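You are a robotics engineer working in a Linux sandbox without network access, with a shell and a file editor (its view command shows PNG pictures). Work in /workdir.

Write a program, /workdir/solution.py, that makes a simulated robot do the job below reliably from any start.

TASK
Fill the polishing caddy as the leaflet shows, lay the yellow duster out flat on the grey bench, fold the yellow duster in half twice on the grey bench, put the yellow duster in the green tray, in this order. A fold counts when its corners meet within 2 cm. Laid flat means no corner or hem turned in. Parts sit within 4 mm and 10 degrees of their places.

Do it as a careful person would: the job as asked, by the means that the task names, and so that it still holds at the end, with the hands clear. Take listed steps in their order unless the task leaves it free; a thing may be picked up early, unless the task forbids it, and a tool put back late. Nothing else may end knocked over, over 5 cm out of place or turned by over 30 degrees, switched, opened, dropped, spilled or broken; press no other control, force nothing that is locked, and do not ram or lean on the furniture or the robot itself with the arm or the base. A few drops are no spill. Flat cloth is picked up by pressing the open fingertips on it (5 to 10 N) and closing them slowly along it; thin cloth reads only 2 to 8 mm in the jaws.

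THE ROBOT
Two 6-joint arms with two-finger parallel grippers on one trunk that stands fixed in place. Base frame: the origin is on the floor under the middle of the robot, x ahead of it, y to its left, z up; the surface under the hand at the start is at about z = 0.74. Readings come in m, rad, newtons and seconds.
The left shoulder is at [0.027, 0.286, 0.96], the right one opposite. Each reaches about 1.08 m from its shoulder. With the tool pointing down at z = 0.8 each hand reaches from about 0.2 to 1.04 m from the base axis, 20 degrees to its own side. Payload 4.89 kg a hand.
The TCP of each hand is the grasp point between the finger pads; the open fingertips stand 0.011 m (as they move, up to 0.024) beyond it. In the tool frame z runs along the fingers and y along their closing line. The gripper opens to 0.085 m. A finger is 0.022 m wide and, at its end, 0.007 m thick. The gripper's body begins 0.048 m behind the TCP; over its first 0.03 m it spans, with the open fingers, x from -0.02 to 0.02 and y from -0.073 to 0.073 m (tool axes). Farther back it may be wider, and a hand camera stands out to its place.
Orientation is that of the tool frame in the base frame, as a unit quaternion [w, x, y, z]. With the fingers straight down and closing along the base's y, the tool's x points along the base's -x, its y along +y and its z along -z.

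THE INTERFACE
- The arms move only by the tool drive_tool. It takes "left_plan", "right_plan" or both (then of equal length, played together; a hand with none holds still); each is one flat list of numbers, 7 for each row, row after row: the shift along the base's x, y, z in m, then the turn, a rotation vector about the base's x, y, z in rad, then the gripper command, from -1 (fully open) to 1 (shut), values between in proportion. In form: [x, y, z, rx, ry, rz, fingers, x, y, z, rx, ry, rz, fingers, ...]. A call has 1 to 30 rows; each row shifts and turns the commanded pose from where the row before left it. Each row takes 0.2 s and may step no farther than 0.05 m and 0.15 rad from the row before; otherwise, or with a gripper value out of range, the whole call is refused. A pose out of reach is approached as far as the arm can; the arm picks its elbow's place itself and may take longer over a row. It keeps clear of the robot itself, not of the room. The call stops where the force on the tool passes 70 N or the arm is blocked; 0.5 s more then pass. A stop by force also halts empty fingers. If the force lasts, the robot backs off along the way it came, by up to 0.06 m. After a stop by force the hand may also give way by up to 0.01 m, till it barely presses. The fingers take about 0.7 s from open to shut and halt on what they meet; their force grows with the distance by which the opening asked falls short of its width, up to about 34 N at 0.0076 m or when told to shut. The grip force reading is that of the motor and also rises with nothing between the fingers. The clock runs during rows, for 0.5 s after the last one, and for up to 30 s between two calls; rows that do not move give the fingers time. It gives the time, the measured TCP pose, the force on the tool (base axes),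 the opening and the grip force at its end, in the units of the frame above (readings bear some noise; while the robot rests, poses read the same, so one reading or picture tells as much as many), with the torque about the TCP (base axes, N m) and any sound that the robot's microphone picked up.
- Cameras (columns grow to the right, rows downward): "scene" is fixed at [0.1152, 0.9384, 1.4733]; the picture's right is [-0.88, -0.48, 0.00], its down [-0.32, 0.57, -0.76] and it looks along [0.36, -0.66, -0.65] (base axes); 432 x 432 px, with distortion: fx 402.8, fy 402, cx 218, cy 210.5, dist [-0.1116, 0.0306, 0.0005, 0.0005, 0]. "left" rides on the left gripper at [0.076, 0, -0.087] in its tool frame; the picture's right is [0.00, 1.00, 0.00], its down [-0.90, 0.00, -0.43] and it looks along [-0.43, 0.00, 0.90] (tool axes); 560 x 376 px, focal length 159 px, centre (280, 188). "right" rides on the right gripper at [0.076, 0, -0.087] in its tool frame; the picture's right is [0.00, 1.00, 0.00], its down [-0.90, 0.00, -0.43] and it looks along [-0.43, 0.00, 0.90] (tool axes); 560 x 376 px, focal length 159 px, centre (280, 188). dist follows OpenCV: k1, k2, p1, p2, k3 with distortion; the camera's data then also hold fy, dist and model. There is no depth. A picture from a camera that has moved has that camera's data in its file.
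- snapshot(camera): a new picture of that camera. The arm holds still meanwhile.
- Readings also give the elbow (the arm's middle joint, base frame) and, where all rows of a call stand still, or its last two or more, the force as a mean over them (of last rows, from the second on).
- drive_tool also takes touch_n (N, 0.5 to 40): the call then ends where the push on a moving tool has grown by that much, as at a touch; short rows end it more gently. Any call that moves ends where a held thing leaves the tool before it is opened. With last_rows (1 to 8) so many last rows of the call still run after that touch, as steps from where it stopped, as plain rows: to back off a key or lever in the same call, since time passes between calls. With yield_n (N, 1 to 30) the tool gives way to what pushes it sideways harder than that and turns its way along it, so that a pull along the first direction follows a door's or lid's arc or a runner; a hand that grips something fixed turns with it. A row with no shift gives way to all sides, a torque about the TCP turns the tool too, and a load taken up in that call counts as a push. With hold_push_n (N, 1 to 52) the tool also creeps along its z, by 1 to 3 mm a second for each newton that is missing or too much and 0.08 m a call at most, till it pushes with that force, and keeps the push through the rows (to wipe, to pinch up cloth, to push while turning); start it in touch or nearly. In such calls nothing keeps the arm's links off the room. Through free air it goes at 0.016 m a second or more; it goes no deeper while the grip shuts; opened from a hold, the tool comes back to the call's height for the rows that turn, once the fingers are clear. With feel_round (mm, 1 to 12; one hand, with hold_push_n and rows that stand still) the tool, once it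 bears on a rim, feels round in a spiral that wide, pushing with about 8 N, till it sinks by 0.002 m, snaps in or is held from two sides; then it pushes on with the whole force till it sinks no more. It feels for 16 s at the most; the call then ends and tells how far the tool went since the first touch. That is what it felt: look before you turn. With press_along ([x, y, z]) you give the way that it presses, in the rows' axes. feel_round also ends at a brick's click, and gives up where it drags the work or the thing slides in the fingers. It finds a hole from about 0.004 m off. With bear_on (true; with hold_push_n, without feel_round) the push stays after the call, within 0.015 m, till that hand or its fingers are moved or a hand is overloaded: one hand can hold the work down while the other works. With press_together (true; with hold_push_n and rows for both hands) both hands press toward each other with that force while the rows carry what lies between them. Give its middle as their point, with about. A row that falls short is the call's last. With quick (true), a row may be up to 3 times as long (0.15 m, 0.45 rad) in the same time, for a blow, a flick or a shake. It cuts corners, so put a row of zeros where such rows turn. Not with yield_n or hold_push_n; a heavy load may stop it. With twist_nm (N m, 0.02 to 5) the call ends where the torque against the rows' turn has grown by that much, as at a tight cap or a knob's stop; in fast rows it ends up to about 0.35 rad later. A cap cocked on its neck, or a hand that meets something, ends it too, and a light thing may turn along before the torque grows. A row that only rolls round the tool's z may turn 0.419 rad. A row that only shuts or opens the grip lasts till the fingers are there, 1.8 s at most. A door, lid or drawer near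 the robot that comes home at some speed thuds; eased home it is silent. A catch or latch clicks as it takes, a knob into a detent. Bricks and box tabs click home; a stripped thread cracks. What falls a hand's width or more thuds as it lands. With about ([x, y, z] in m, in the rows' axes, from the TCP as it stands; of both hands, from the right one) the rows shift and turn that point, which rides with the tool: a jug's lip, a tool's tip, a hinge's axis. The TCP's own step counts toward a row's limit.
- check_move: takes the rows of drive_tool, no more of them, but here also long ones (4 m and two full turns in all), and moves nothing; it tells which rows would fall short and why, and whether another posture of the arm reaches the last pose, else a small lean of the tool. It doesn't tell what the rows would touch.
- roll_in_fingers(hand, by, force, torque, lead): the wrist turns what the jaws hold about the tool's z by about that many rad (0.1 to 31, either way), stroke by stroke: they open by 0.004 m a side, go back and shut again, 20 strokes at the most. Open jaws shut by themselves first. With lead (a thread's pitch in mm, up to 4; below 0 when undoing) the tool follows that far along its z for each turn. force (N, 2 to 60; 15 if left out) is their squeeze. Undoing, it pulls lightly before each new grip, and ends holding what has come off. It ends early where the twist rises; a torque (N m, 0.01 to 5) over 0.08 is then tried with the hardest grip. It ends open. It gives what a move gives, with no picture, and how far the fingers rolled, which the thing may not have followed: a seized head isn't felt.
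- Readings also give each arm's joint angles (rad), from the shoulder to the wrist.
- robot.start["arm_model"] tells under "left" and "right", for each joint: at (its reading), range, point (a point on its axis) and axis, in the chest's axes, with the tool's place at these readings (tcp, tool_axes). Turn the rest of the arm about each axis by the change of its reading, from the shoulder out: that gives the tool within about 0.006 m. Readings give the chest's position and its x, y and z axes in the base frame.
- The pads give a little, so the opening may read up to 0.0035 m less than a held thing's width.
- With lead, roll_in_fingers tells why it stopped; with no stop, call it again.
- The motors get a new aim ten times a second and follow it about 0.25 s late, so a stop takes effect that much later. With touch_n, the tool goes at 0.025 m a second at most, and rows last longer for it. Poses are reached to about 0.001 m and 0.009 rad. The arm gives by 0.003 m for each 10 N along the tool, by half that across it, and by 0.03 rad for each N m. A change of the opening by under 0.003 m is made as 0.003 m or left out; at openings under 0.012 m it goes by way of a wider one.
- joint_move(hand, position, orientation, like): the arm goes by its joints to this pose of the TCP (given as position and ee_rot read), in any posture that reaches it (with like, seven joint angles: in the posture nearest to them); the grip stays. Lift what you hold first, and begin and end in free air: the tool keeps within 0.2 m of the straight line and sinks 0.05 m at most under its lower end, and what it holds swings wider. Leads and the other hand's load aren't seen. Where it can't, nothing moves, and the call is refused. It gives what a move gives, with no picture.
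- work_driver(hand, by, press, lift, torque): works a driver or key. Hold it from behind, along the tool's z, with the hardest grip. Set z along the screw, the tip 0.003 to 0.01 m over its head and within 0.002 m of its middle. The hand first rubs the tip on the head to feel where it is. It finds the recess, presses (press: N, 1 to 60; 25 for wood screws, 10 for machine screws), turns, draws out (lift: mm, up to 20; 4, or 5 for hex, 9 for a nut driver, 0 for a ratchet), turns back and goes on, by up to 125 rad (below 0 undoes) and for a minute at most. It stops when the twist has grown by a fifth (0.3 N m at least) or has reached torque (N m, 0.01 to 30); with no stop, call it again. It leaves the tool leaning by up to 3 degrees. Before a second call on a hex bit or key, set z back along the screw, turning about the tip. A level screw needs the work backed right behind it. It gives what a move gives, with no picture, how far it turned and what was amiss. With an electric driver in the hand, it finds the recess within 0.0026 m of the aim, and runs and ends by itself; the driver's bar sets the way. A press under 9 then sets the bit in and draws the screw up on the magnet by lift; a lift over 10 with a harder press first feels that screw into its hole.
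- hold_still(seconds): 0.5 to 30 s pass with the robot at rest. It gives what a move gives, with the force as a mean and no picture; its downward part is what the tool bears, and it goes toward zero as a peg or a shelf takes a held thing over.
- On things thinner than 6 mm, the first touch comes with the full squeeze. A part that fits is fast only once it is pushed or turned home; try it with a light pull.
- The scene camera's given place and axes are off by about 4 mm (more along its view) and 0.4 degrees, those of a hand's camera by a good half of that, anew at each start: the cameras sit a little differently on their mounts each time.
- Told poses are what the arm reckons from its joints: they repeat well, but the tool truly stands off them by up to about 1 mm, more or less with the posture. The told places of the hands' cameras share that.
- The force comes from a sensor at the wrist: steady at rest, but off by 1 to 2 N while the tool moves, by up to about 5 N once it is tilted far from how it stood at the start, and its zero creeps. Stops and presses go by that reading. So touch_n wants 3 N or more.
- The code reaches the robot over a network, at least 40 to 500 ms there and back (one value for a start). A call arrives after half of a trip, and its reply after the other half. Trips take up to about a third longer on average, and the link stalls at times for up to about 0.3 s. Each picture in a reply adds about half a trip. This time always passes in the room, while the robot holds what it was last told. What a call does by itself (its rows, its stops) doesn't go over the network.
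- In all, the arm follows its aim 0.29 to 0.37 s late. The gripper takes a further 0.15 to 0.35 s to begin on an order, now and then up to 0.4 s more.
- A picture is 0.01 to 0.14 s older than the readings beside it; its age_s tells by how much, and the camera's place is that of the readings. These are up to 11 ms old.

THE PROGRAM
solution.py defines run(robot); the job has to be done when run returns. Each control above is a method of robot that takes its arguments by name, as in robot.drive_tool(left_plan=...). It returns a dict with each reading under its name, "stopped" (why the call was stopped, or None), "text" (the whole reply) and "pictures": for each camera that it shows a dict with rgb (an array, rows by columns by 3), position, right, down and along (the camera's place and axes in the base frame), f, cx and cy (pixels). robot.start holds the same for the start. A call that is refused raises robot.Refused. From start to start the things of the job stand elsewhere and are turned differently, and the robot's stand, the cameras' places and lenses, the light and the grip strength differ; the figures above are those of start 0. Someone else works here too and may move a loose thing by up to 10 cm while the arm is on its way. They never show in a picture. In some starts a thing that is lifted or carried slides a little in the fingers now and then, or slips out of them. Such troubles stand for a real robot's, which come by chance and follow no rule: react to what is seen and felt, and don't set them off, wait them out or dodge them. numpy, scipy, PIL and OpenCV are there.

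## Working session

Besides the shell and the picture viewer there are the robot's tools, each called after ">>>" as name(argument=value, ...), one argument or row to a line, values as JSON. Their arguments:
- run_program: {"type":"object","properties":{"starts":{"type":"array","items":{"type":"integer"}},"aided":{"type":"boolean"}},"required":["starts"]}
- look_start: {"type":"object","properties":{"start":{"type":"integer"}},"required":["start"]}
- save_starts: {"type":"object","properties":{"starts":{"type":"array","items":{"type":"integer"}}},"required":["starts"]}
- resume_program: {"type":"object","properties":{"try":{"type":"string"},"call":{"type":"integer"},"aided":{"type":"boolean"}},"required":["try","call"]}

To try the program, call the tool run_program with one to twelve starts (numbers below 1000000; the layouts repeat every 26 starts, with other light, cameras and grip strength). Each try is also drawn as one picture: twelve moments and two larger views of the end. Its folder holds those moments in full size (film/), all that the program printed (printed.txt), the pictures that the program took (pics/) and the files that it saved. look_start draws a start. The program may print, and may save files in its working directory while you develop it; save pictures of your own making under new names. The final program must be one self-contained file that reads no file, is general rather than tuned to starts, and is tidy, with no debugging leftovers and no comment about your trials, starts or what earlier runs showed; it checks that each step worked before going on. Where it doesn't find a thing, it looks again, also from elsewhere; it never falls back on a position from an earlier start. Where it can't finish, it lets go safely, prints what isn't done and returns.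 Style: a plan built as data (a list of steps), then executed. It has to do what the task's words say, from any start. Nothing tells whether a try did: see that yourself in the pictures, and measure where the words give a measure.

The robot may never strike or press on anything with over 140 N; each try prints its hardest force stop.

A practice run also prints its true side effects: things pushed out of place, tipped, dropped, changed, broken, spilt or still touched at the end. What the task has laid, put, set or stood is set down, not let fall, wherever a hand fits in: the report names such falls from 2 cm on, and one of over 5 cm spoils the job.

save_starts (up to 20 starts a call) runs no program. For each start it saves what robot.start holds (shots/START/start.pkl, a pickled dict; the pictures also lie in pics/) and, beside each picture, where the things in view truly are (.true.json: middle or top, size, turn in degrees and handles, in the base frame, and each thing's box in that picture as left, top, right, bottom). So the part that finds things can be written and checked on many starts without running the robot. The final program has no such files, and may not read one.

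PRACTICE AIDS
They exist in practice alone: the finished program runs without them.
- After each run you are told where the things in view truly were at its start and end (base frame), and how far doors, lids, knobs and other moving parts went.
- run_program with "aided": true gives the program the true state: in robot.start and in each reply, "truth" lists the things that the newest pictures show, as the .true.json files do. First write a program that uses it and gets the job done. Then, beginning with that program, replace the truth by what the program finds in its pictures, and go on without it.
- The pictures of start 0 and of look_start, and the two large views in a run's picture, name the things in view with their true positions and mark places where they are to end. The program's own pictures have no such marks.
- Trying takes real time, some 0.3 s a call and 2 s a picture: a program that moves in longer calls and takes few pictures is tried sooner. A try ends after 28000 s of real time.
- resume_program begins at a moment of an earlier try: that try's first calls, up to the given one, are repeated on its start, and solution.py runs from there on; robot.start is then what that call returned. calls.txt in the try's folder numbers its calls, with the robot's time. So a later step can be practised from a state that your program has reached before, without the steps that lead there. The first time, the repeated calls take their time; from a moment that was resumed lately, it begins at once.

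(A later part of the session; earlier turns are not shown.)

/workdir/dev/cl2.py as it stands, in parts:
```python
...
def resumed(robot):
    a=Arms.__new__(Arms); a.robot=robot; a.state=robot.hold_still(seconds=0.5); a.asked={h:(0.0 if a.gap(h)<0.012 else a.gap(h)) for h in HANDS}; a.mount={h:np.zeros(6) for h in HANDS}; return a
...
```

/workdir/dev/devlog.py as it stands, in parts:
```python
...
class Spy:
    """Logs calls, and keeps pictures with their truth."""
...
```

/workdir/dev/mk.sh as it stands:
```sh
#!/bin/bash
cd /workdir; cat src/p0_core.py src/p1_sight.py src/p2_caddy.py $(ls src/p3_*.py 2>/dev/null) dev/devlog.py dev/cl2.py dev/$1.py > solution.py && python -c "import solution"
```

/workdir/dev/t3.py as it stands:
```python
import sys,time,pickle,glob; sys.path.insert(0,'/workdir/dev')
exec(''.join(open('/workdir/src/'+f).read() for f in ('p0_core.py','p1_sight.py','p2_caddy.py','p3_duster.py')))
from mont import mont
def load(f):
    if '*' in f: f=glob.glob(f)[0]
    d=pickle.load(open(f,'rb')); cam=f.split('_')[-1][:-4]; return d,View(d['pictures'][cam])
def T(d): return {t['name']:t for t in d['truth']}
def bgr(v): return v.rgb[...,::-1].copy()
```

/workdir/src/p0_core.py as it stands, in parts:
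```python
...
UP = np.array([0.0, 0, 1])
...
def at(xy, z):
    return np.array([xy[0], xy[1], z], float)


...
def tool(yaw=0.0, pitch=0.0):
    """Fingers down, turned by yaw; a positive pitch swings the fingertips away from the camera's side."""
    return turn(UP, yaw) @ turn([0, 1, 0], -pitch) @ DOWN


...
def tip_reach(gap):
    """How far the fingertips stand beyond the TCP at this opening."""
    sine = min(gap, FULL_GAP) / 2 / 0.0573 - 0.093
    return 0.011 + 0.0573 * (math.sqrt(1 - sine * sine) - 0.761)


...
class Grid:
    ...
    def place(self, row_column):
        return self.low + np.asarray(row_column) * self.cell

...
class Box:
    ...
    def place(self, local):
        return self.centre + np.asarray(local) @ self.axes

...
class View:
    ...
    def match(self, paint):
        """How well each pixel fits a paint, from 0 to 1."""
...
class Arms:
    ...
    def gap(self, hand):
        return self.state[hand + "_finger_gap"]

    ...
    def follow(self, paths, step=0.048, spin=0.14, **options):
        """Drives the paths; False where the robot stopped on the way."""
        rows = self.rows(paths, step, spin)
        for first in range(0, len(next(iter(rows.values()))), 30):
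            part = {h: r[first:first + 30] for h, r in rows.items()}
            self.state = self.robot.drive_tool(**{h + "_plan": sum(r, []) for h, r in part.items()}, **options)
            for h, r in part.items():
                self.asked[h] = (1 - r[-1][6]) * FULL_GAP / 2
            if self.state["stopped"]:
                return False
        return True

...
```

View /workdir/view/a.png

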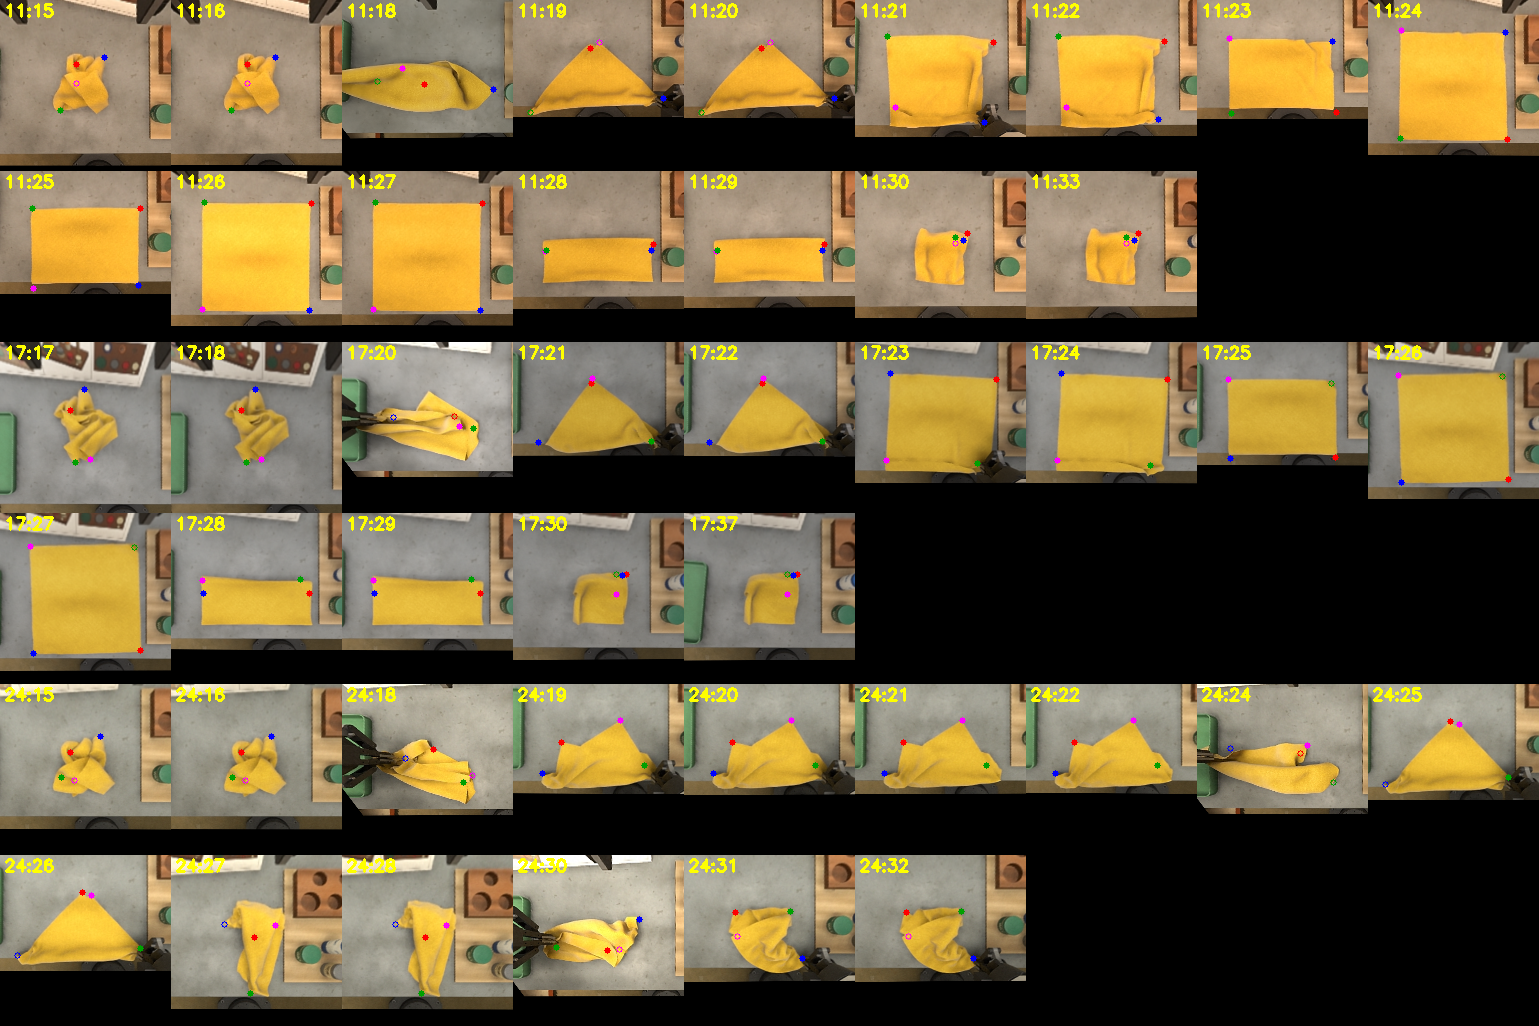

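```bash
cd /workdir && python dev/story.py 27 031_start0 031_start18 031_start10 | cut -c1-1500; grep -B2 "^   !!.*fell short" runs/031_start10/log.txt | grep "^#" | cut -c1-260 | uniq | head -8;  grep -B3 "^   !! spread.*slipped" runs/031_start18/log.txt runs/031_start24/log.txt -h | grep "^#" | cut -c1-260 | sed 's/drive_tool//; s/_plan//g'
```

```text
031_start0 (015:0.26) |UNCOVER_HEM (016:0.26) pinch 0.0031 H=0.351 (018:0.33) pinch 0.0031 0.0023 S=0.353 (019:0.48) (020:0.48) pinch 0.0023 0.0023 S=0.207 (021:0.69) (022:0.69) pinch 0.0023 0.0023 S=0.390 (023:0.43) (024:0.43) pinch 0.0023 0.0023 H=0.331 (026:0.38) pinch 0.0023 0.0023 S=0.263 (027:0.54) (028:0.54) pinch 0.0023 0.0023 S=0.241 (029:0.33) (030:0.33) pinch 0.0044 0.0023 S=0.300 (031:0.17) (032:0.17) pinch 0.0036 0.0023 H=0.211 (034:0.24) pinch 0.0023 H=0.367 (036:0.35) pinch 0.0023 0.0036 S=0.303 (037:0.24) (038:0.24) pinch 0.0023 0.0036 S=0.223 (039:0.55) (040:0.55) pinch 0.0023 0.0036 S=0.235 (041:0.32) (042:0.32) !! take_tip the corner lies too near the other hand |LET_GO !! outline the duster was not found 

031_start18 |SLIDE_TRAY (017:0.18) |UNCOVER_HEM (018:0.18) pinch 0.0026 H=0.347 (020:0.36) pinch 0.0026 0.0033 S=0.346 (021:0.28) (022:0.28) pinch 0.0017 0.0026 S=0.360 (023:0.57) (024:0.57) pinch 0.0036 0.0036 [STOP w 1 (right hand): the held thing left the tool; the comm] !! spread the duster slipped out of the fingers |LET_GO (025:0.35) |UNCOVER_HEM (026:0.35) pinch 0.0043 H=0.371 (028:0.25) pinch 0.0043 0.002 S=0.337 (029:0.49) (030:0.49) pinch 0.0033 0.0023 S=0.248 (031:0.81) (032:0.81) pinch 0.0026 0.0023 [STOP w 1 (right hand): the held thing left the tool; the comm] !! spread the duster slipped out of the fingers |LET_GO (033:0.26) |UNCOVER_HEM (034:0.26) pinch 0.0043 H=0.395 (036:0.31) pinch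 0.0043 0.0026 S=0.382 (037:0.41) (038:0.41) pinch 0.0033 0.0026 [STOP w 1 (right hand): the held thing left the tool; the comm] !! spread the duster slipped out of the fingers |LET_GO (039:0.25) |UNCOVER_HEM (040:0.25) pinch 0.0036 H=0.319 (042:0.35) pinch 0.0036 0.0023 S=0.270 (043:0.39) (044:0.39) pinch 0.0053 0.0023 S=0.240 (045:0.83) (046:0.83) |SHAKE_OUT pinch 0.0023 0.0023 S=0.283 (047:0.68) (048:0.98) |FOLD_ONCE (049:0.98) pinch 0.0023 0.0023 (050:0.5) |FOLD_AGAIN (051:0.5) pinch 0.0089 (052:0.26) |SLIDE_TRAY |PUT_IN_TRAY (059:0.26) pinch 0.0059 

031_start10 |SLIDE_TRAY (017:0.2) |UNCOVER_HEM (018:0.2) pinch 0.0024 H=0.351 (020:0.4) pinch False 0.0024 0.0 (021:0.39) [STOP w 2 (right hand): the held thing left the tool; the comm] pinch False 0.0024 0.0 (022:0.4) pinch 0.0024 0.0024 !! spread the left hand fell short of its aim |LET_GO (023:0.44) |UNCOVER_HEM (024:0.44) pinch 0.0029 H=0.343 (026:0.35) pinch 0.0029 0.0029 !! spread the left hand fell short of its aim |LET_GO (027:0.39) |UNCOVER_HEM (028:0.39) pinch 0.004 H=0.311 (030:0.35) pinch 0.0036 0.0016 !! spread the left hand fell short of its aim |LET_GO (031:0.37) |UNCOVER_HEM (032:0.37) pinch 0.0036 H=0.267 (034:0.32) pinch 0.0036 0.0043 !! spread the left hand fell short of its aim |LET_GO (035:0.35) |UNCOVER_HEM (036:0.35) pinch 0.0024 H=0.311 (038:0.35) pinch 0.0024 0.0029 !! spread the left hand fell short of its aim |LET_GO (039:0.31) |UNCOVER_HEM (040:0.31) pinch 0.0032 H=0.247 (042:0.34) pinch 0.0024 H=0.315 (044:0.32) !! pinch the right hand fell short of its aim !! take_tip the right hand fell short of its aim |LET_GO 

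#80 t=190.1 real=467 drive_tool {'left_plan': 2, 'right_plan': 2, 'touch_n': 3} left:p=[0.6446, 0.4577, 1.0799] F=[0.3, -2.0, -0.4] gap=0.0024 gf=27.0 right:p=[0.645, 0.1318, 1.0803] F=[0.6, 2.5, -0.4] gap=0.0024 gf=27.1 STOP stopped in row 1 (right hand): the
#81 t=191.9 real=474 drive_tool {'left_plan': 19, 'right_plan': 19} left:p=[0.726, 0.4534, 1.0806] F=[-0.7, -2.0, 0.2] gap=0.0024 gf=26.6 right:p=[0.6969, 0.1351, 1.0779] F=[0.4, 2.1, 0.1] gap=0.0024 gf=26.6
#110 t=271.0 real=731 drive_tool {'left_plan': 2, 'right_plan': 2, 'touch_n': 3} left:p=[0.6453, 0.4402, 1.0795] F=[-0.2, -2.3, 0.4] gap=0.0029 gf=26.9 right:p=[0.6445, 0.1504, 1.0801] F=[-0.3, 2.0, -1.1] gap=0.0029 gf=27.0 STOP stopped in row 1 (right hand): 
#111 t=273.4 real=741 drive_tool {'left_plan': 19, 'right_plan': 19} left:p=[0.6979, 0.4371, 1.08] F=[-0.5, -1.9, -0.3] gap=0.0029 gf=27.1 right:p=[0.6798, 0.1526, 1.079] F=[-0.3, 1.4, -1.3] gap=0.0029 gf=26.9
#140 t=351.4 real=1208 drive_tool {'left_plan': 2, 'right_plan': 2, 'touch_n': 3} left:p=[0.6449, 0.4512, 1.0807] F=[0.2, -2.8, 0.3] gap=0.0036 gf=26.6 right:p=[0.6438, 0.1391, 1.0802] F=[0.8, 2.6, -0.6] gap=0.0019 gf=26.6 STOP stopped in row 1 (left hand): th
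#141 t=353.0 real=1223 drive_tool {'left_plan': 19, 'right_plan': 19} left:p=[0.6991, 0.4472, 1.0795] F=[-0.6, -1.3, 0.4] gap=0.0036 gf=26.6 right:p=[0.6893, 0.1427, 1.0794] F=[0.7, 1.5, -0.2] gap=0.0019 gf=26.6
#170 t=430.1 real=1559 drive_tool {'left_plan': 3, 'right_plan': 3, 'touch_n': 3} left:p=[0.6453, 0.4185, 1.0806] F=[0.3, -0.6, 1.1] gap=0.0036 gf=26.6 right:p=[0.6451, 0.1722, 1.0803] F=[0.6, -0.3, -0.2] gap=0.0032 gf=3.1 STOP stopped in row 1 (right hand): t
#171 t=432.4 real=1572 drive_tool {'left_plan': 19, 'right_plan': 19} left:p=[0.6712, 0.415, 1.0805] F=[-0.3, -0.9, 0.2] gap=0.0036 gf=27.0 right:p=[0.662, 0.1746, 1.0789] F=[0.3, 0.5, -1.1] gap=0.0032 gf=3.4
#89 t=185.0 real=539  {'left': 15, 'right': 15} left:p=[0.5944, 0.3153, 1.0811] F=[0.0, -1.9, -0.5] gap=0.0026 gf=3.5 right:p=[0.5919, 0.0762, 1.0802] F=[0.3, 1.9, 0.3] gap=0.0026 gf=3.0
#90 t=186.7 real=544  {'left': 2, 'right': 2, 'touch_n': 3} left:p=[0.5941, 0.3426, 1.081] F=[-0.7, -0.7, -0.1] gap=0.0026 gf=2.7 right:p=[0.592, 0.0489, 1.0796] F=[0.4, 0.5, 0.5] gap=0.0 gf=19.0 STOP stopped in row 1 (right hand): the held
#91 t=191.3 real=559  {'left': 19, 'right': 19} left:p=[0.4131, 0.3387, 0.7754] F=[0.1, -0.7, 0.9] gap=0.0026 gf=2.4 right:p=[0.4131, 0.053, 0.7748] F=[0.3, -0.2, 0.4] gap=0.0 gf=18.5
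#146 t=328.8 real=1054  {'left': 15, 'right': 15} left:p=[0.593, 0.3628, 1.0801] F=[0.4, -0.5, 0.3] gap=0.0026 gf=23.2 right:p=[0.5928, 0.0285, 1.0804] F=[-0.2, 0.1, 0.4] gap=0.002 gf=2.3
#147 t=330.3 real=1058  {'left': 2, 'right': 2, 'touch_n': 3} left:p=[0.5924, 0.3852, 1.0801] F=[-0.1, 0.0, -0.2] gap=0.0026 gf=23.1 right:p=[0.5926, 0.0065, 1.0808] F=[1.0, 0.0, -0.1] gap=0.0 gf=1.5 STOP stopped in row 1 (right hand): the 
#148 t=334.9 real=1077  {'left': 19, 'right': 19} left:p=[0.413, 0.3812, 0.7747] F=[0.1, -0.4, 0.4] gap=0.0026 gf=22.9 right:p=[0.4133, 0.0101, 0.7747] F=[-0.2, 0.0, 0.5] gap=0.0 gf=18.3
#189 t=432.9 real=1407  {'left': 14, 'right': 14} left:p=[0.5927, 0.3094, 1.0802] F=[0.4, -6.9, 0.3] gap=0.0036 gf=5.4 right:p=[0.5922, 0.0833, 1.0796] F=[-0.4, 6.8, 0.8] gap=0.0026 gf=4.7
#190 t=434.5 real=1414  {'left': 3, 'right': 3, 'touch_n': 3} left:p=[0.5931, 0.3362, 1.0801] F=[0.0, -0.6, 0.1] gap=0.0033 gf=3.8 right:p=[0.5928, 0.0561, 1.0798] F=[0.8, 0.8, -0.1] gap=0.0003 gf=0.0 STOP stopped in row 1 (right hand): the
#191 t=439.1 real=1433  {'left': 19, 'right': 19} left:p=[0.4132, 0.3322, 0.7748] F=[-0.2, -0.4, 1.3] gap=0.0033 gf=4.4 right:p=[0.4134, 0.06, 0.7748] F=[0.1, 0.0, 1.1] gap=0.0003 gf=0.0
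#98 t=229.5 real=796  {'left': 15, 'right': 15} left:p=[0.5933, 0.3079, 1.08] F=[0.4, -0.4, -0.4] gap=0.0044 gf=4.2 right:p=[0.5921, 0.0772, 1.079] F=[-0.1, 1.3, -0.8] gap=0.0024 gf=27.7
#99 t=230.9 real=802  {'left': 3, 'right': 3, 'touch_n': 3} left:p=[0.5942, 0.3153, 1.0803] F=[-0.1, 0.5, -0.3] gap=0.0 gf=10.6 right:p=[0.5931, 0.0703, 1.0793] F=[-0.4, -0.3, -0.3] gap=0.0024 gf=27.8 STOP stopped in row 1 (left hand): the 
#100 t=235.5 real=822  {'left': 19, 'right': 19} left:p=[0.4131, 0.3114, 0.7752] F=[0.1, 0.5, -0.6] gap=0.0 gf=22.4 right:p=[0.4132, 0.0747, 0.7762] F=[0.6, 0.1, 2.8] gap=0.0024 gf=27.5
```

View /workdir/view/a.png

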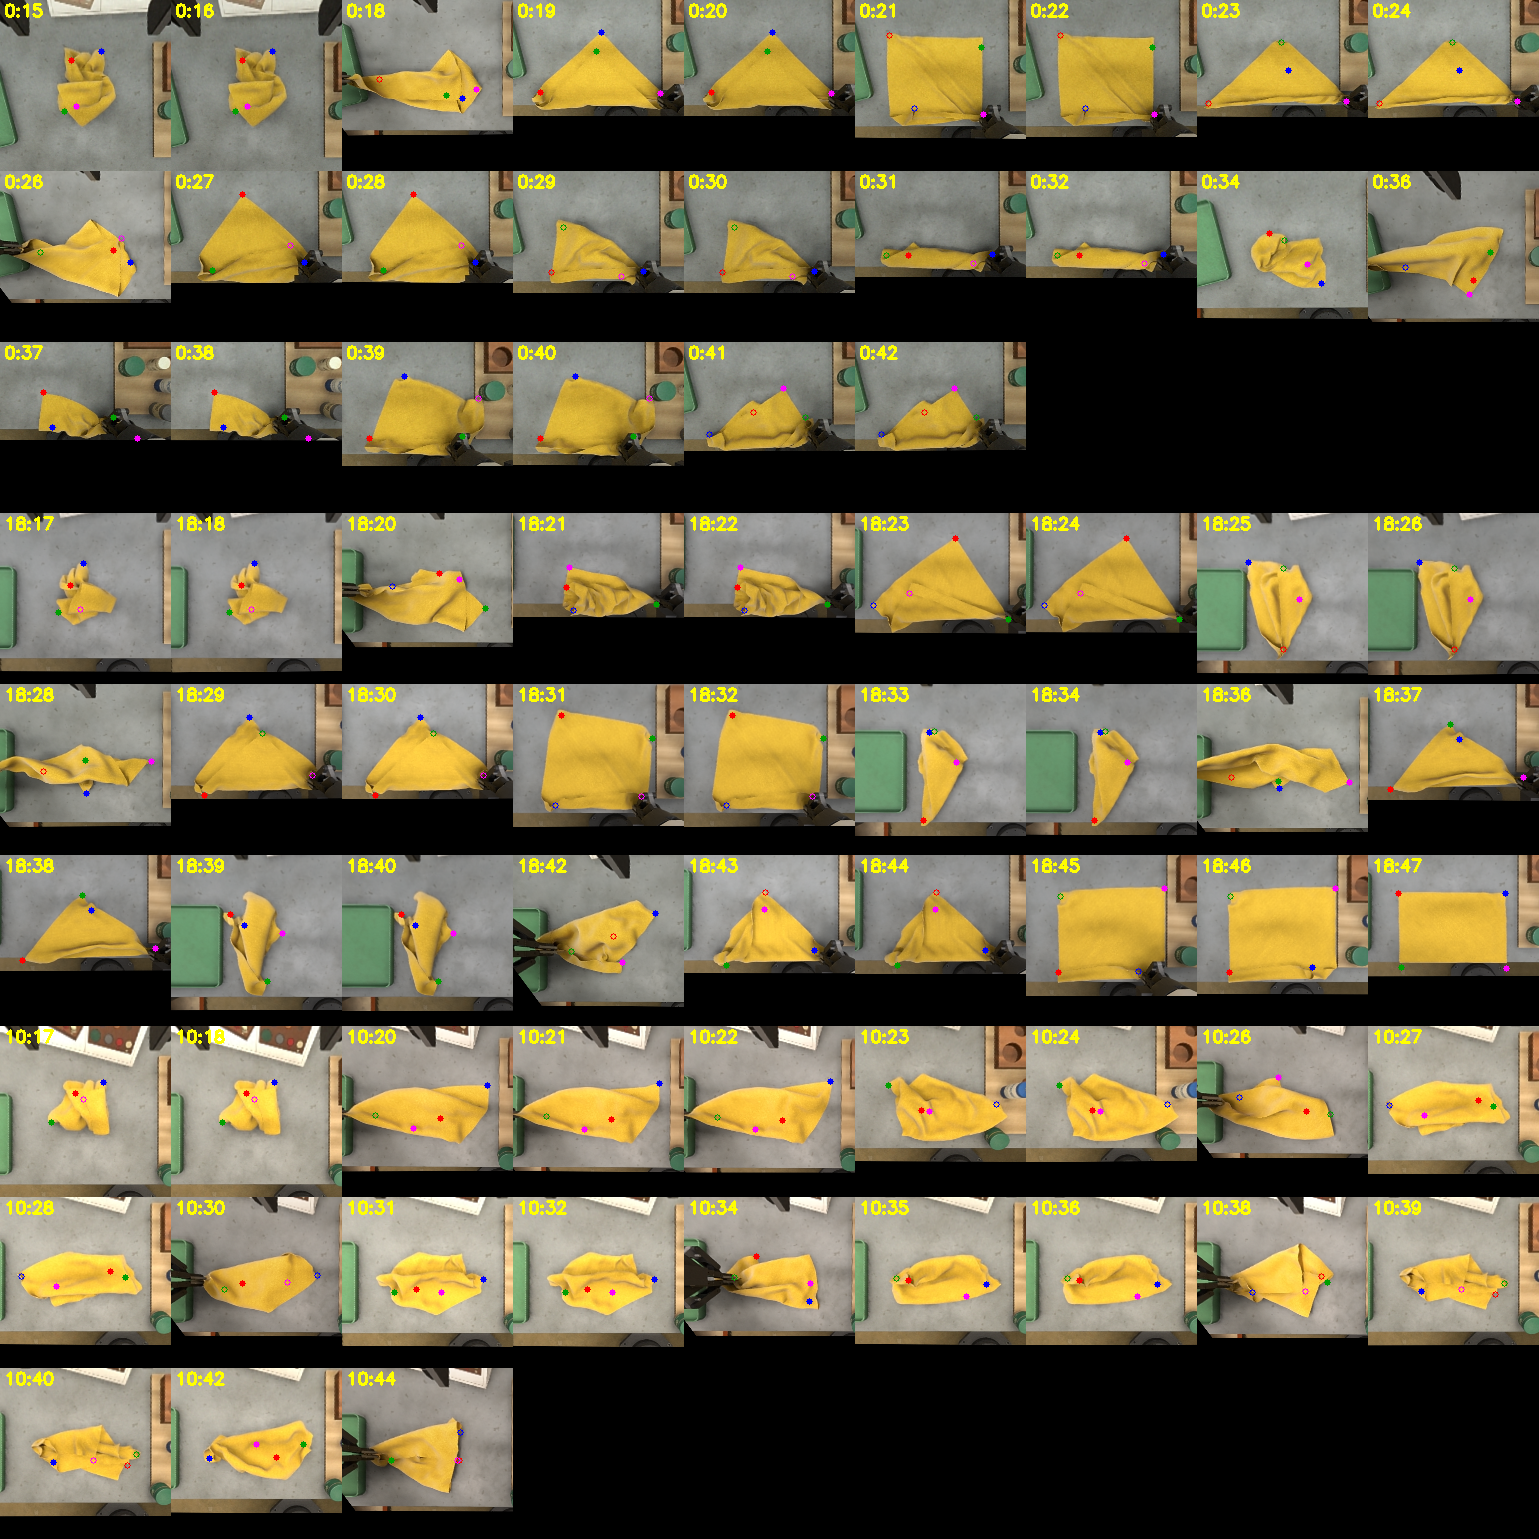

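```bash
cd /workdir && cat > dev/gf.py <<'E'
import sys,re
a,b=int(sys.argv[2]),int(sys.argv[3])
for l in open(sys.argv[1]+'/log.txt'):
    m=re.match(r'#(\d+) t=(\S*) real=(\d+) drive_tool (\{.*?\})',l)
    if m and a<=int(m[1])<=b:
        print(m[1],m[2],m[4].replace("'","").replace('_plan','').replace(' ',''),*[f"{h[0]}:z={z} F={F.replace(' ','')} {g} gf={f}" for h,z,F,g,f in re.findall(r'(left|right):p=\[\S+ \S+ (\S+)\] F=\[(.*?)\] gap=(\S+) gf=(\S+)',l)],'STOP' if 'STOP' in l else '')
E
python dev/gf.py runs/031_start18 50 90; grep -i "grip\|finger" runs/031_start18/calls.txt | head -3; sed -n 86,90p runs/031_start18/calls.txt | cut -c1-300
```

```text
50 82.9 {left:2} l:z=0.776 F=-0.2,0.2,0.3 0.0026 gf=22.9 
51 87.9 {left:21} l:z=1.2201 F=0.3,0.0,-0.3 0.0026 gf=22.8 
52 91.5 {right:14} r:z=1.001 F=-0.3,-1.5,0.6 0.0851 gf=0.1 
54 96.4 {left:19} l:z=0.8321 F=0.3,-0.5,0.0 0.0026 gf=22.5 
55 100.0 {right:14} r:z=0.9795 F=-0.6,-0.1,0.1 0.0851 gf=0.1 
57 105.4 {right:21} r:z=0.7797 F=-0.5,-0.3,0.6 0.0399 gf=0.1 
58 107.0 {right:1,touch_n:4} r:z=0.7647 F=-0.3,-0.6,2.7 0.0399 gf=0.0 STOP
59 115.0 {right:7,hold_push_n:7} r:z=0.7659 F=2.2,0.4,5.5 0.0033 gf=3.9 
60 116.3 {right:2} r:z=0.7755 F=0.3,0.4,-0.1 0.0033 gf=3.5 
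61 119.5 {left:12,right:12} l:z=1.0799 F=0.0,-0.3,0.0 0.0026 gf=22.5 r:z=1.0797 F=0.7,-0.5,0.2 0.0026 gf=3.2 
62 122.3 {left:2,right:2,touch_n:3} l:z=1.0793 F=-0.2,-2.2,0.5 0.0026 gf=22.9 r:z=1.0803 F=0.1,1.4,0.5 0.0026 gf=3.6 STOP
63 126.9 {left:19,right:19} l:z=0.7757 F=0.7,-0.4,2.3 0.0033 gf=23.1 r:z=0.7743 F=1.0,0.3,0.8 0.0026 gf=3.4 
64 128.7 {left:2} l:z=0.7757 F=0.7,-0.6,0.6 0.0399 gf=0.0 
65 130.2 {left:3} l:z=0.899 F=0.1,-2.6,-0.6 0.0399 gf=0.1 
66 131.3 {left:2} l:z=0.9494 F=0.1,-3.8,-1.6 0.0399 gf=0.1 
67 134.6 {left:12} l:z=1.0307 F=0.0,-0.6,0.8 0.0851 gf=0.1 
69 135.8 {left:1} l:z=1.0298 F=0.2,-0.3,0.2 0.0851 gf=0.1 
71 140.6 {left:18} l:z=0.7799 F=-0.2,-0.2,0.7 0.0399 gf=0.0 
72 142.2 {left:1,touch_n:4} l:z=0.7668 F=0.4,-0.3,3.5 0.0399 gf=0.1 STOP
73 145.4 {left:7,hold_push_n:7} l:z=0.768 F=-2.0,-0.2,6.4 0.0017 gf=22.7 
74 146.6 {left:2} l:z=0.777 F=-0.4,-0.5,0.0 0.0017 gf=22.9 
75 150.0 {left:13,right:13} l:z=1.0814 F=-0.3,-0.4,-0.3 0.0017 gf=23.1 r:z=1.0799 F=0.6,-1.0,0.5 0.0026 gf=2.4 
76 153.4 {left:2,right:2,touch_n:3} l:z=1.0797 F=-0.2,-1.8,0.7 0.0017 gf=23.0 r:z=1.0802 F=1.0,0.8,0.9 0.0026 gf=3.1 STOP
77 158.1 {left:19,right:19} l:z=0.7758 F=0.3,-0.8,0.8 0.0017 gf=22.6 r:z=0.7745 F=1.2,0.6,0.7 0.0026 gf=2.8 
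78 159.9 {left:2} l:z=0.7757 F=0.2,0.3,0.6 0.0396 gf=0.1 
79 161.3 {left:3} l:z=0.8988 F=-0.1,-0.3,0.8 0.0396 gf=0.1 
80 162.5 {left:2} l:z=0.9506 F=0.4,0.0,0.2 0.0396 gf=0.0 
81 165.7 {left:12} l:z=1.0301 F=-0.5,0.1,0.0 0.0851 gf=0.2 
83 167.0 {left:1} l:z=1.03 F=-1.2,0.1,0.0 0.0851 gf=0.2 
85 170.3 {left:11} l:z=0.7779 F=0.3,-0.1,0.2 0.0399 gf=0.1 
86 172.0 {left:1,touch_n:4} l:z=0.7638 F=-0.1,-0.2,2.3 0.0399 gf=0.6 STOP
87 180.0 {left:7,hold_push_n:7} l:z=0.7652 F=-2.8,-3.3,6.0 0.0043 gf=6.6 
88 181.2 {left:2} l:z=0.7742 F=-3.3,-2.7,0.3 0.0036 gf=4.9 
89 185.0 {left:15,right:15} l:z=1.0811 F=0.0,-1.9,-0.5 0.0026 gf=3.5 r:z=1.0802 F=0.3,1.9,0.3 0.0026 gf=3.0 
90 186.7 {left:2,right:2,touch_n:3} l:z=1.081 F=-0.7,-0.7,-0.1 0.0026 gf=2.7 r:z=1.0796 F=0.4,0.5,0.5 0.0 gf=19.0 STOP
86 172.0 s drive_tool
87 180.0 s drive_tool
88 181.2 s drive_tool
89 185.0 s drive_tool
90 186.7 s drive_tool
```

```bash
cd /workdir && cat > dev/pinches.py <<'E'
import sys,re,glob
for run in sorted(sum([glob.glob('runs/'+r) for r in sys.argv[1:]],[])):
    t0=0;out=[]
    for l in open(run+'/log.txt'):
        m=re.match(r'#(\d+) t=(\S+) real=(\d+) drive_tool (\{.*?\})',l)
        if m:
            t=float(m[2])
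            if "'hold_push_n': 7" in m[4] or "'hold_push_n': 8" in m[4]:
                out.append(f"{t-t0:.1f}s:"+'/'.join(f"{float(g)*1000:.1f},{float(f):.0f}" for g,f in re.findall(r'gap=(\S+) gf=(\S+)',l)))
            t0=t
    print(run[5:],' '.join(out))
E
python dev/pinches.py '031*' '014*' '017*' '029*'; python - <<'E'
import pickle,glob
d=pickle.load(open(glob.glob('/workdir/runs/031_start18/snap022*')[0],'rb')); print(d.keys())
E
```

```text
014_start1 7.9s:2.7,7/3.1,4 7.6s:2.7,7/2.3,30
017_start1 8.1s:2.7,12/2.7,7 7.9s:3.1,14/9.4,30
029_start1 1.5s:85.4,0 5.3s:3.9,30
031_start0 3.9s:3.1,34 8.3s:5.2,4 4.7s:2.3,34 3.6s:2.3,34 4.1s:2.3,34 8.3s:2.3,14 3.9s:2.3,33 4.0s:4.4,34 3.8s:3.6,33 7.8s:2.3,16 8.2s:6.0,9 3.5s:2.3,33 8.0s:4.4,4
031_start10 8.5s:5.3,6 4.7s:0.0,22 4.1s:0.0,22 9.3s:4.3,3 4.5s:2.9,27 8.2s:7.2,14 4.4s:4.3,26 7.9s:4.8,3 3.8s:3.6,26 8.6s:4.8,6 8.6s:4.8,5 4.0s:6.5,22 8.4s:4.3,6 8.8s:3.6,3
031_start11 3.2s:9.9,33 8.3s:2.9,13 8.1s:3.3,8 7.7s:3.3,4/3.3,5 3.5s:2.4,36/2.4,36 4.3s:2.4,36/2.4,36 4.5s:6.4,25 9.2s:8.4,15
031_start17 5.7s:4.0,22 4.1s:2.0,23 8.7s:4.3,4 8.6s:4.0,2/4.0,4 8.6s:2.3,23/4.0,3 9.9s:4.9,4 5.1s:6.8,19
031_start18 4.6s:3.3,22 8.0s:3.3,4 3.2s:1.7,23 8.0s:4.3,7 4.5s:10.6,21 8.0s:4.0,7 8.9s:3.3,4 8.1s:7.3,10 3.8s:4.3,23 7.8s:3.3,6 8.1s:6.3,11 7.8s:6.9,10 5.0s:2.3,23 7.8s:5.9,6 8.1s:3.3,3/3.6,3 6.6s:2.3,23/2.3,23 5.6s:9.2,22 4.4s:5.9,15
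031_start24 8.0s:6.0,6 8.3s:4.8,4 8.4s:6.8,10 8.3s:5.2,4 8.2s:4.8,5 4.2s:2.8,28 4.2s:8.0,25 3.9s:6.8,21
dict_keys(['stopped', 'text', 'time', 'left_position', 'left_ee_rot', 'left_wrist_force', 'left_torque', 'left_finger_gap', 'left_grasp_force', 'left_joint angles', 'left_elbow', 'right_position', 'right_ee_rot', 'right_wrist_force', 'right_torque', 'right_finger_gap', 'right_grasp_force', 'right_joint angles', 'right_elbow', "left joints allow a turn about the tool's z of", 'chest position', 'chest axes', 'truth', 'pictures', 'taken'])
```

```bash
cd /workdir && cat > dev/exp15.py <<'E'
def run(robot):
    robot=Spy(robot); a=resumed(robot); gap=0.04
    for k in range(9):
        mode='BCD'[k%3]
        x=0.5+0.025*k
        sp={'left':((x,0.31),tool(-math.pi/2)),'right':((x,0.10),tool(math.pi/2))}
        a.follow({h:[(at(q,0.82),R,gap),(at(q,0.75+tip_reach(gap)),)] for h,(q,R) in sp.items()})
        a.follow({h:[(at(q,0.745),)] for h,(q,R) in sp.items()},touch_n=4); t0=a.state['time']
        if mode=='B':
            a.follow({h:[(None,),(None,),(None,None,0.026),(None,None,0.013)] for h in sp},hold_push_n=7); t1=a.state['time']
            a.follow({h:[(None,None,0.0),(None,)] for h in sp})
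        elif mode=='C':
            a.follow({h:[(None,),(None,),(None,None,0.0),(None,)] for h in sp},hold_push_n=7); t1=a.state['time']
        else:
            a.follow({h:[(None,),(None,),(None,None,0.026),(None,None,0.013)] for h in sp},hold_push_n=7); t1=a.state['time']
            a.follow({h:[(a.place(h)+0.004*UP,),(None,None,0.0),(None,)] for h in sp})
        t2=a.state['time']; g=[(a.gap(h),a.state[h+'_grasp_force']) for h in sp]
        a.follow({h:[(a.place(h)+0.02*UP,),(None,)] for h in sp})
        print(mode,round(t1-t0,1),round(t2-t1,1),g,[(a.gap(h),a.state[h+'_grasp_force']) for h in sp])
        a.follow({h:[(a.place(h)-0.02*UP,)] for h in sp})
        a.follow({h:[(None,),(None,None,gap),(None,)] for h in sp},hold_push_n=5)
        a.follow({h:[(a.place(h)+0.04*UP,)] for h in sp})
E
dev/mk.sh exp15
```

```text
(no output)
```

>>> resume_program(
  try="014_start1",
  call=77,
  aided=true,
)

```text
start 1: the program ran to its end; ended at 320 s after 70 calls; force stops 0; side effects: none; picture: runs/032_start1/film.png
truly, at the start (base frame, m): green wax tin middle [0.544, -0.029, 0.767], turned 176.0 degrees; steel wool roll middle [0.498, -0.155, 0.773], turned 41.0 degrees; red touch-up pot middle [0.495, -0.223, 0.769], turned 45.0 degrees; cream touch-up pot middle [0.56, -0.245, 0.769], turned 127.0 degrees; blue polish bottle middle [0.61, -0.05, 0.797], turned -90.0 degrees; orange oil bottle middle [0.581, -0.167, 0.795], turned -157.0 degrees; round dusting brush middle [0.61, -0.21, 0.801], turned -90.0 degrees; yellow duster middle [0.641, 0.199, 0.758], its own corners [[0.705, 0.241, 0.741], [0.737, 0.153, 0.741], [0.605, 0.224, 0.758], [0.604, 0.304, 0.741]], 26% lying open; grey bench top [0.845, 0.2, 0.74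], turned -90.0 degrees; duster tray top [0.616, 0.511, 0.744], turned -101.0 degrees; polishing caddy middle [0.74, -0.13, 0.761], turned -90.0 degrees; caddy board middle [0.655, -0.13, 0.751], turned -90.0 degrees; green tray middle [0.616, 0.511, 0.751], turned -101.0 degrees; caddy leaflet middle [0.89, 0.311, 0.873], turned -93.0 degrees
truly, at the end (base frame, m): green wax tin middle [0.544, -0.029, 0.767], turned 176.0 degrees; steel wool roll middle [0.498, -0.155, 0.773], turned 41.0 degrees; red touch-up pot middle [0.495, -0.223, 0.769], turned 45.0 degrees; cream touch-up pot middle [0.56, -0.245, 0.769], turned 127.0 degrees; blue polish bottle middle [0.61, -0.05, 0.797], turned -90.0 degrees; orange oil bottle middle [0.581, -0.167, 0.795], turned -157.0 degrees; round dusting brush middle [0.61, -0.21, 0.801], turned -90.0 degrees; yellow duster middle [0.594, 0.206, 0.744], its own corners [[0.732, 0.358, 0.741], [0.712, 0.051, 0.75], [0.472, 0.049, 0.741], [0.447, 0.335, 0.741]], 81% lying open; grey bench top [0.845, 0.2, 0.74], turned -90.0 degrees; duster tray top [0.616, 0.511, 0.744], turned -101.0 degrees; caddy leaflet middle [0.89, 0.311, 0.873], turned -93.0 degrees; green tray middle [0.616, 0.511, 0.751], turned -101.0 degrees; caddy board middle [0.655, -0.13, 0.751], turned -90.0 degrees; polishing caddy middle [0.74, -0.13, 0.761], turned -90.0 degrees
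B 3.0 6.1 [(0.0023, 12.2), (0.0031, 4.4)] [(0.0023, 12.8), (0.0027, 3.8)]
C 6.5 0.0 [(0.0027, 6.1), (0.0035, 30.0)] [(0.002, 4.0), (0.0023, 29.4)]
D 3.3 6.2 [(0.0027, 7.6), (0.002, 10.0)] [(0.0027, 7.3), (0.002, 8.9)]
B 2.2 6.1 [(0.0023, 5.1), (0.0027, 4.6)] [(0.0023, 5.2), (0.0023, 4.5)]
C 6.4 0.0 [(0.002, 29.9), (0.0062, 8.2)] [(0.002, 29.8), (0.0, 13.8)]
D 3.1 6.3 [(0.0023, 10.1), (0.0023, 3.1)] [(0.0023, 10.0), (0.0023, 2.9)]
B 2.7 6.1 [(0.0027, 3.7), (0.0031, 4.8)] [(0.002, 30.3), (0.002, 29.8)]
C 6.4 0.0 [(0.002, 30.1), (0.0039, 4.7)] [(0.002, 30.2), (0.002, 30.1)]
D 2.7 6.3 [(0.0027, 4.7), (0.0027, 3.3)] [(0.0023, 5.0), (0.0027, 3.2)]
```

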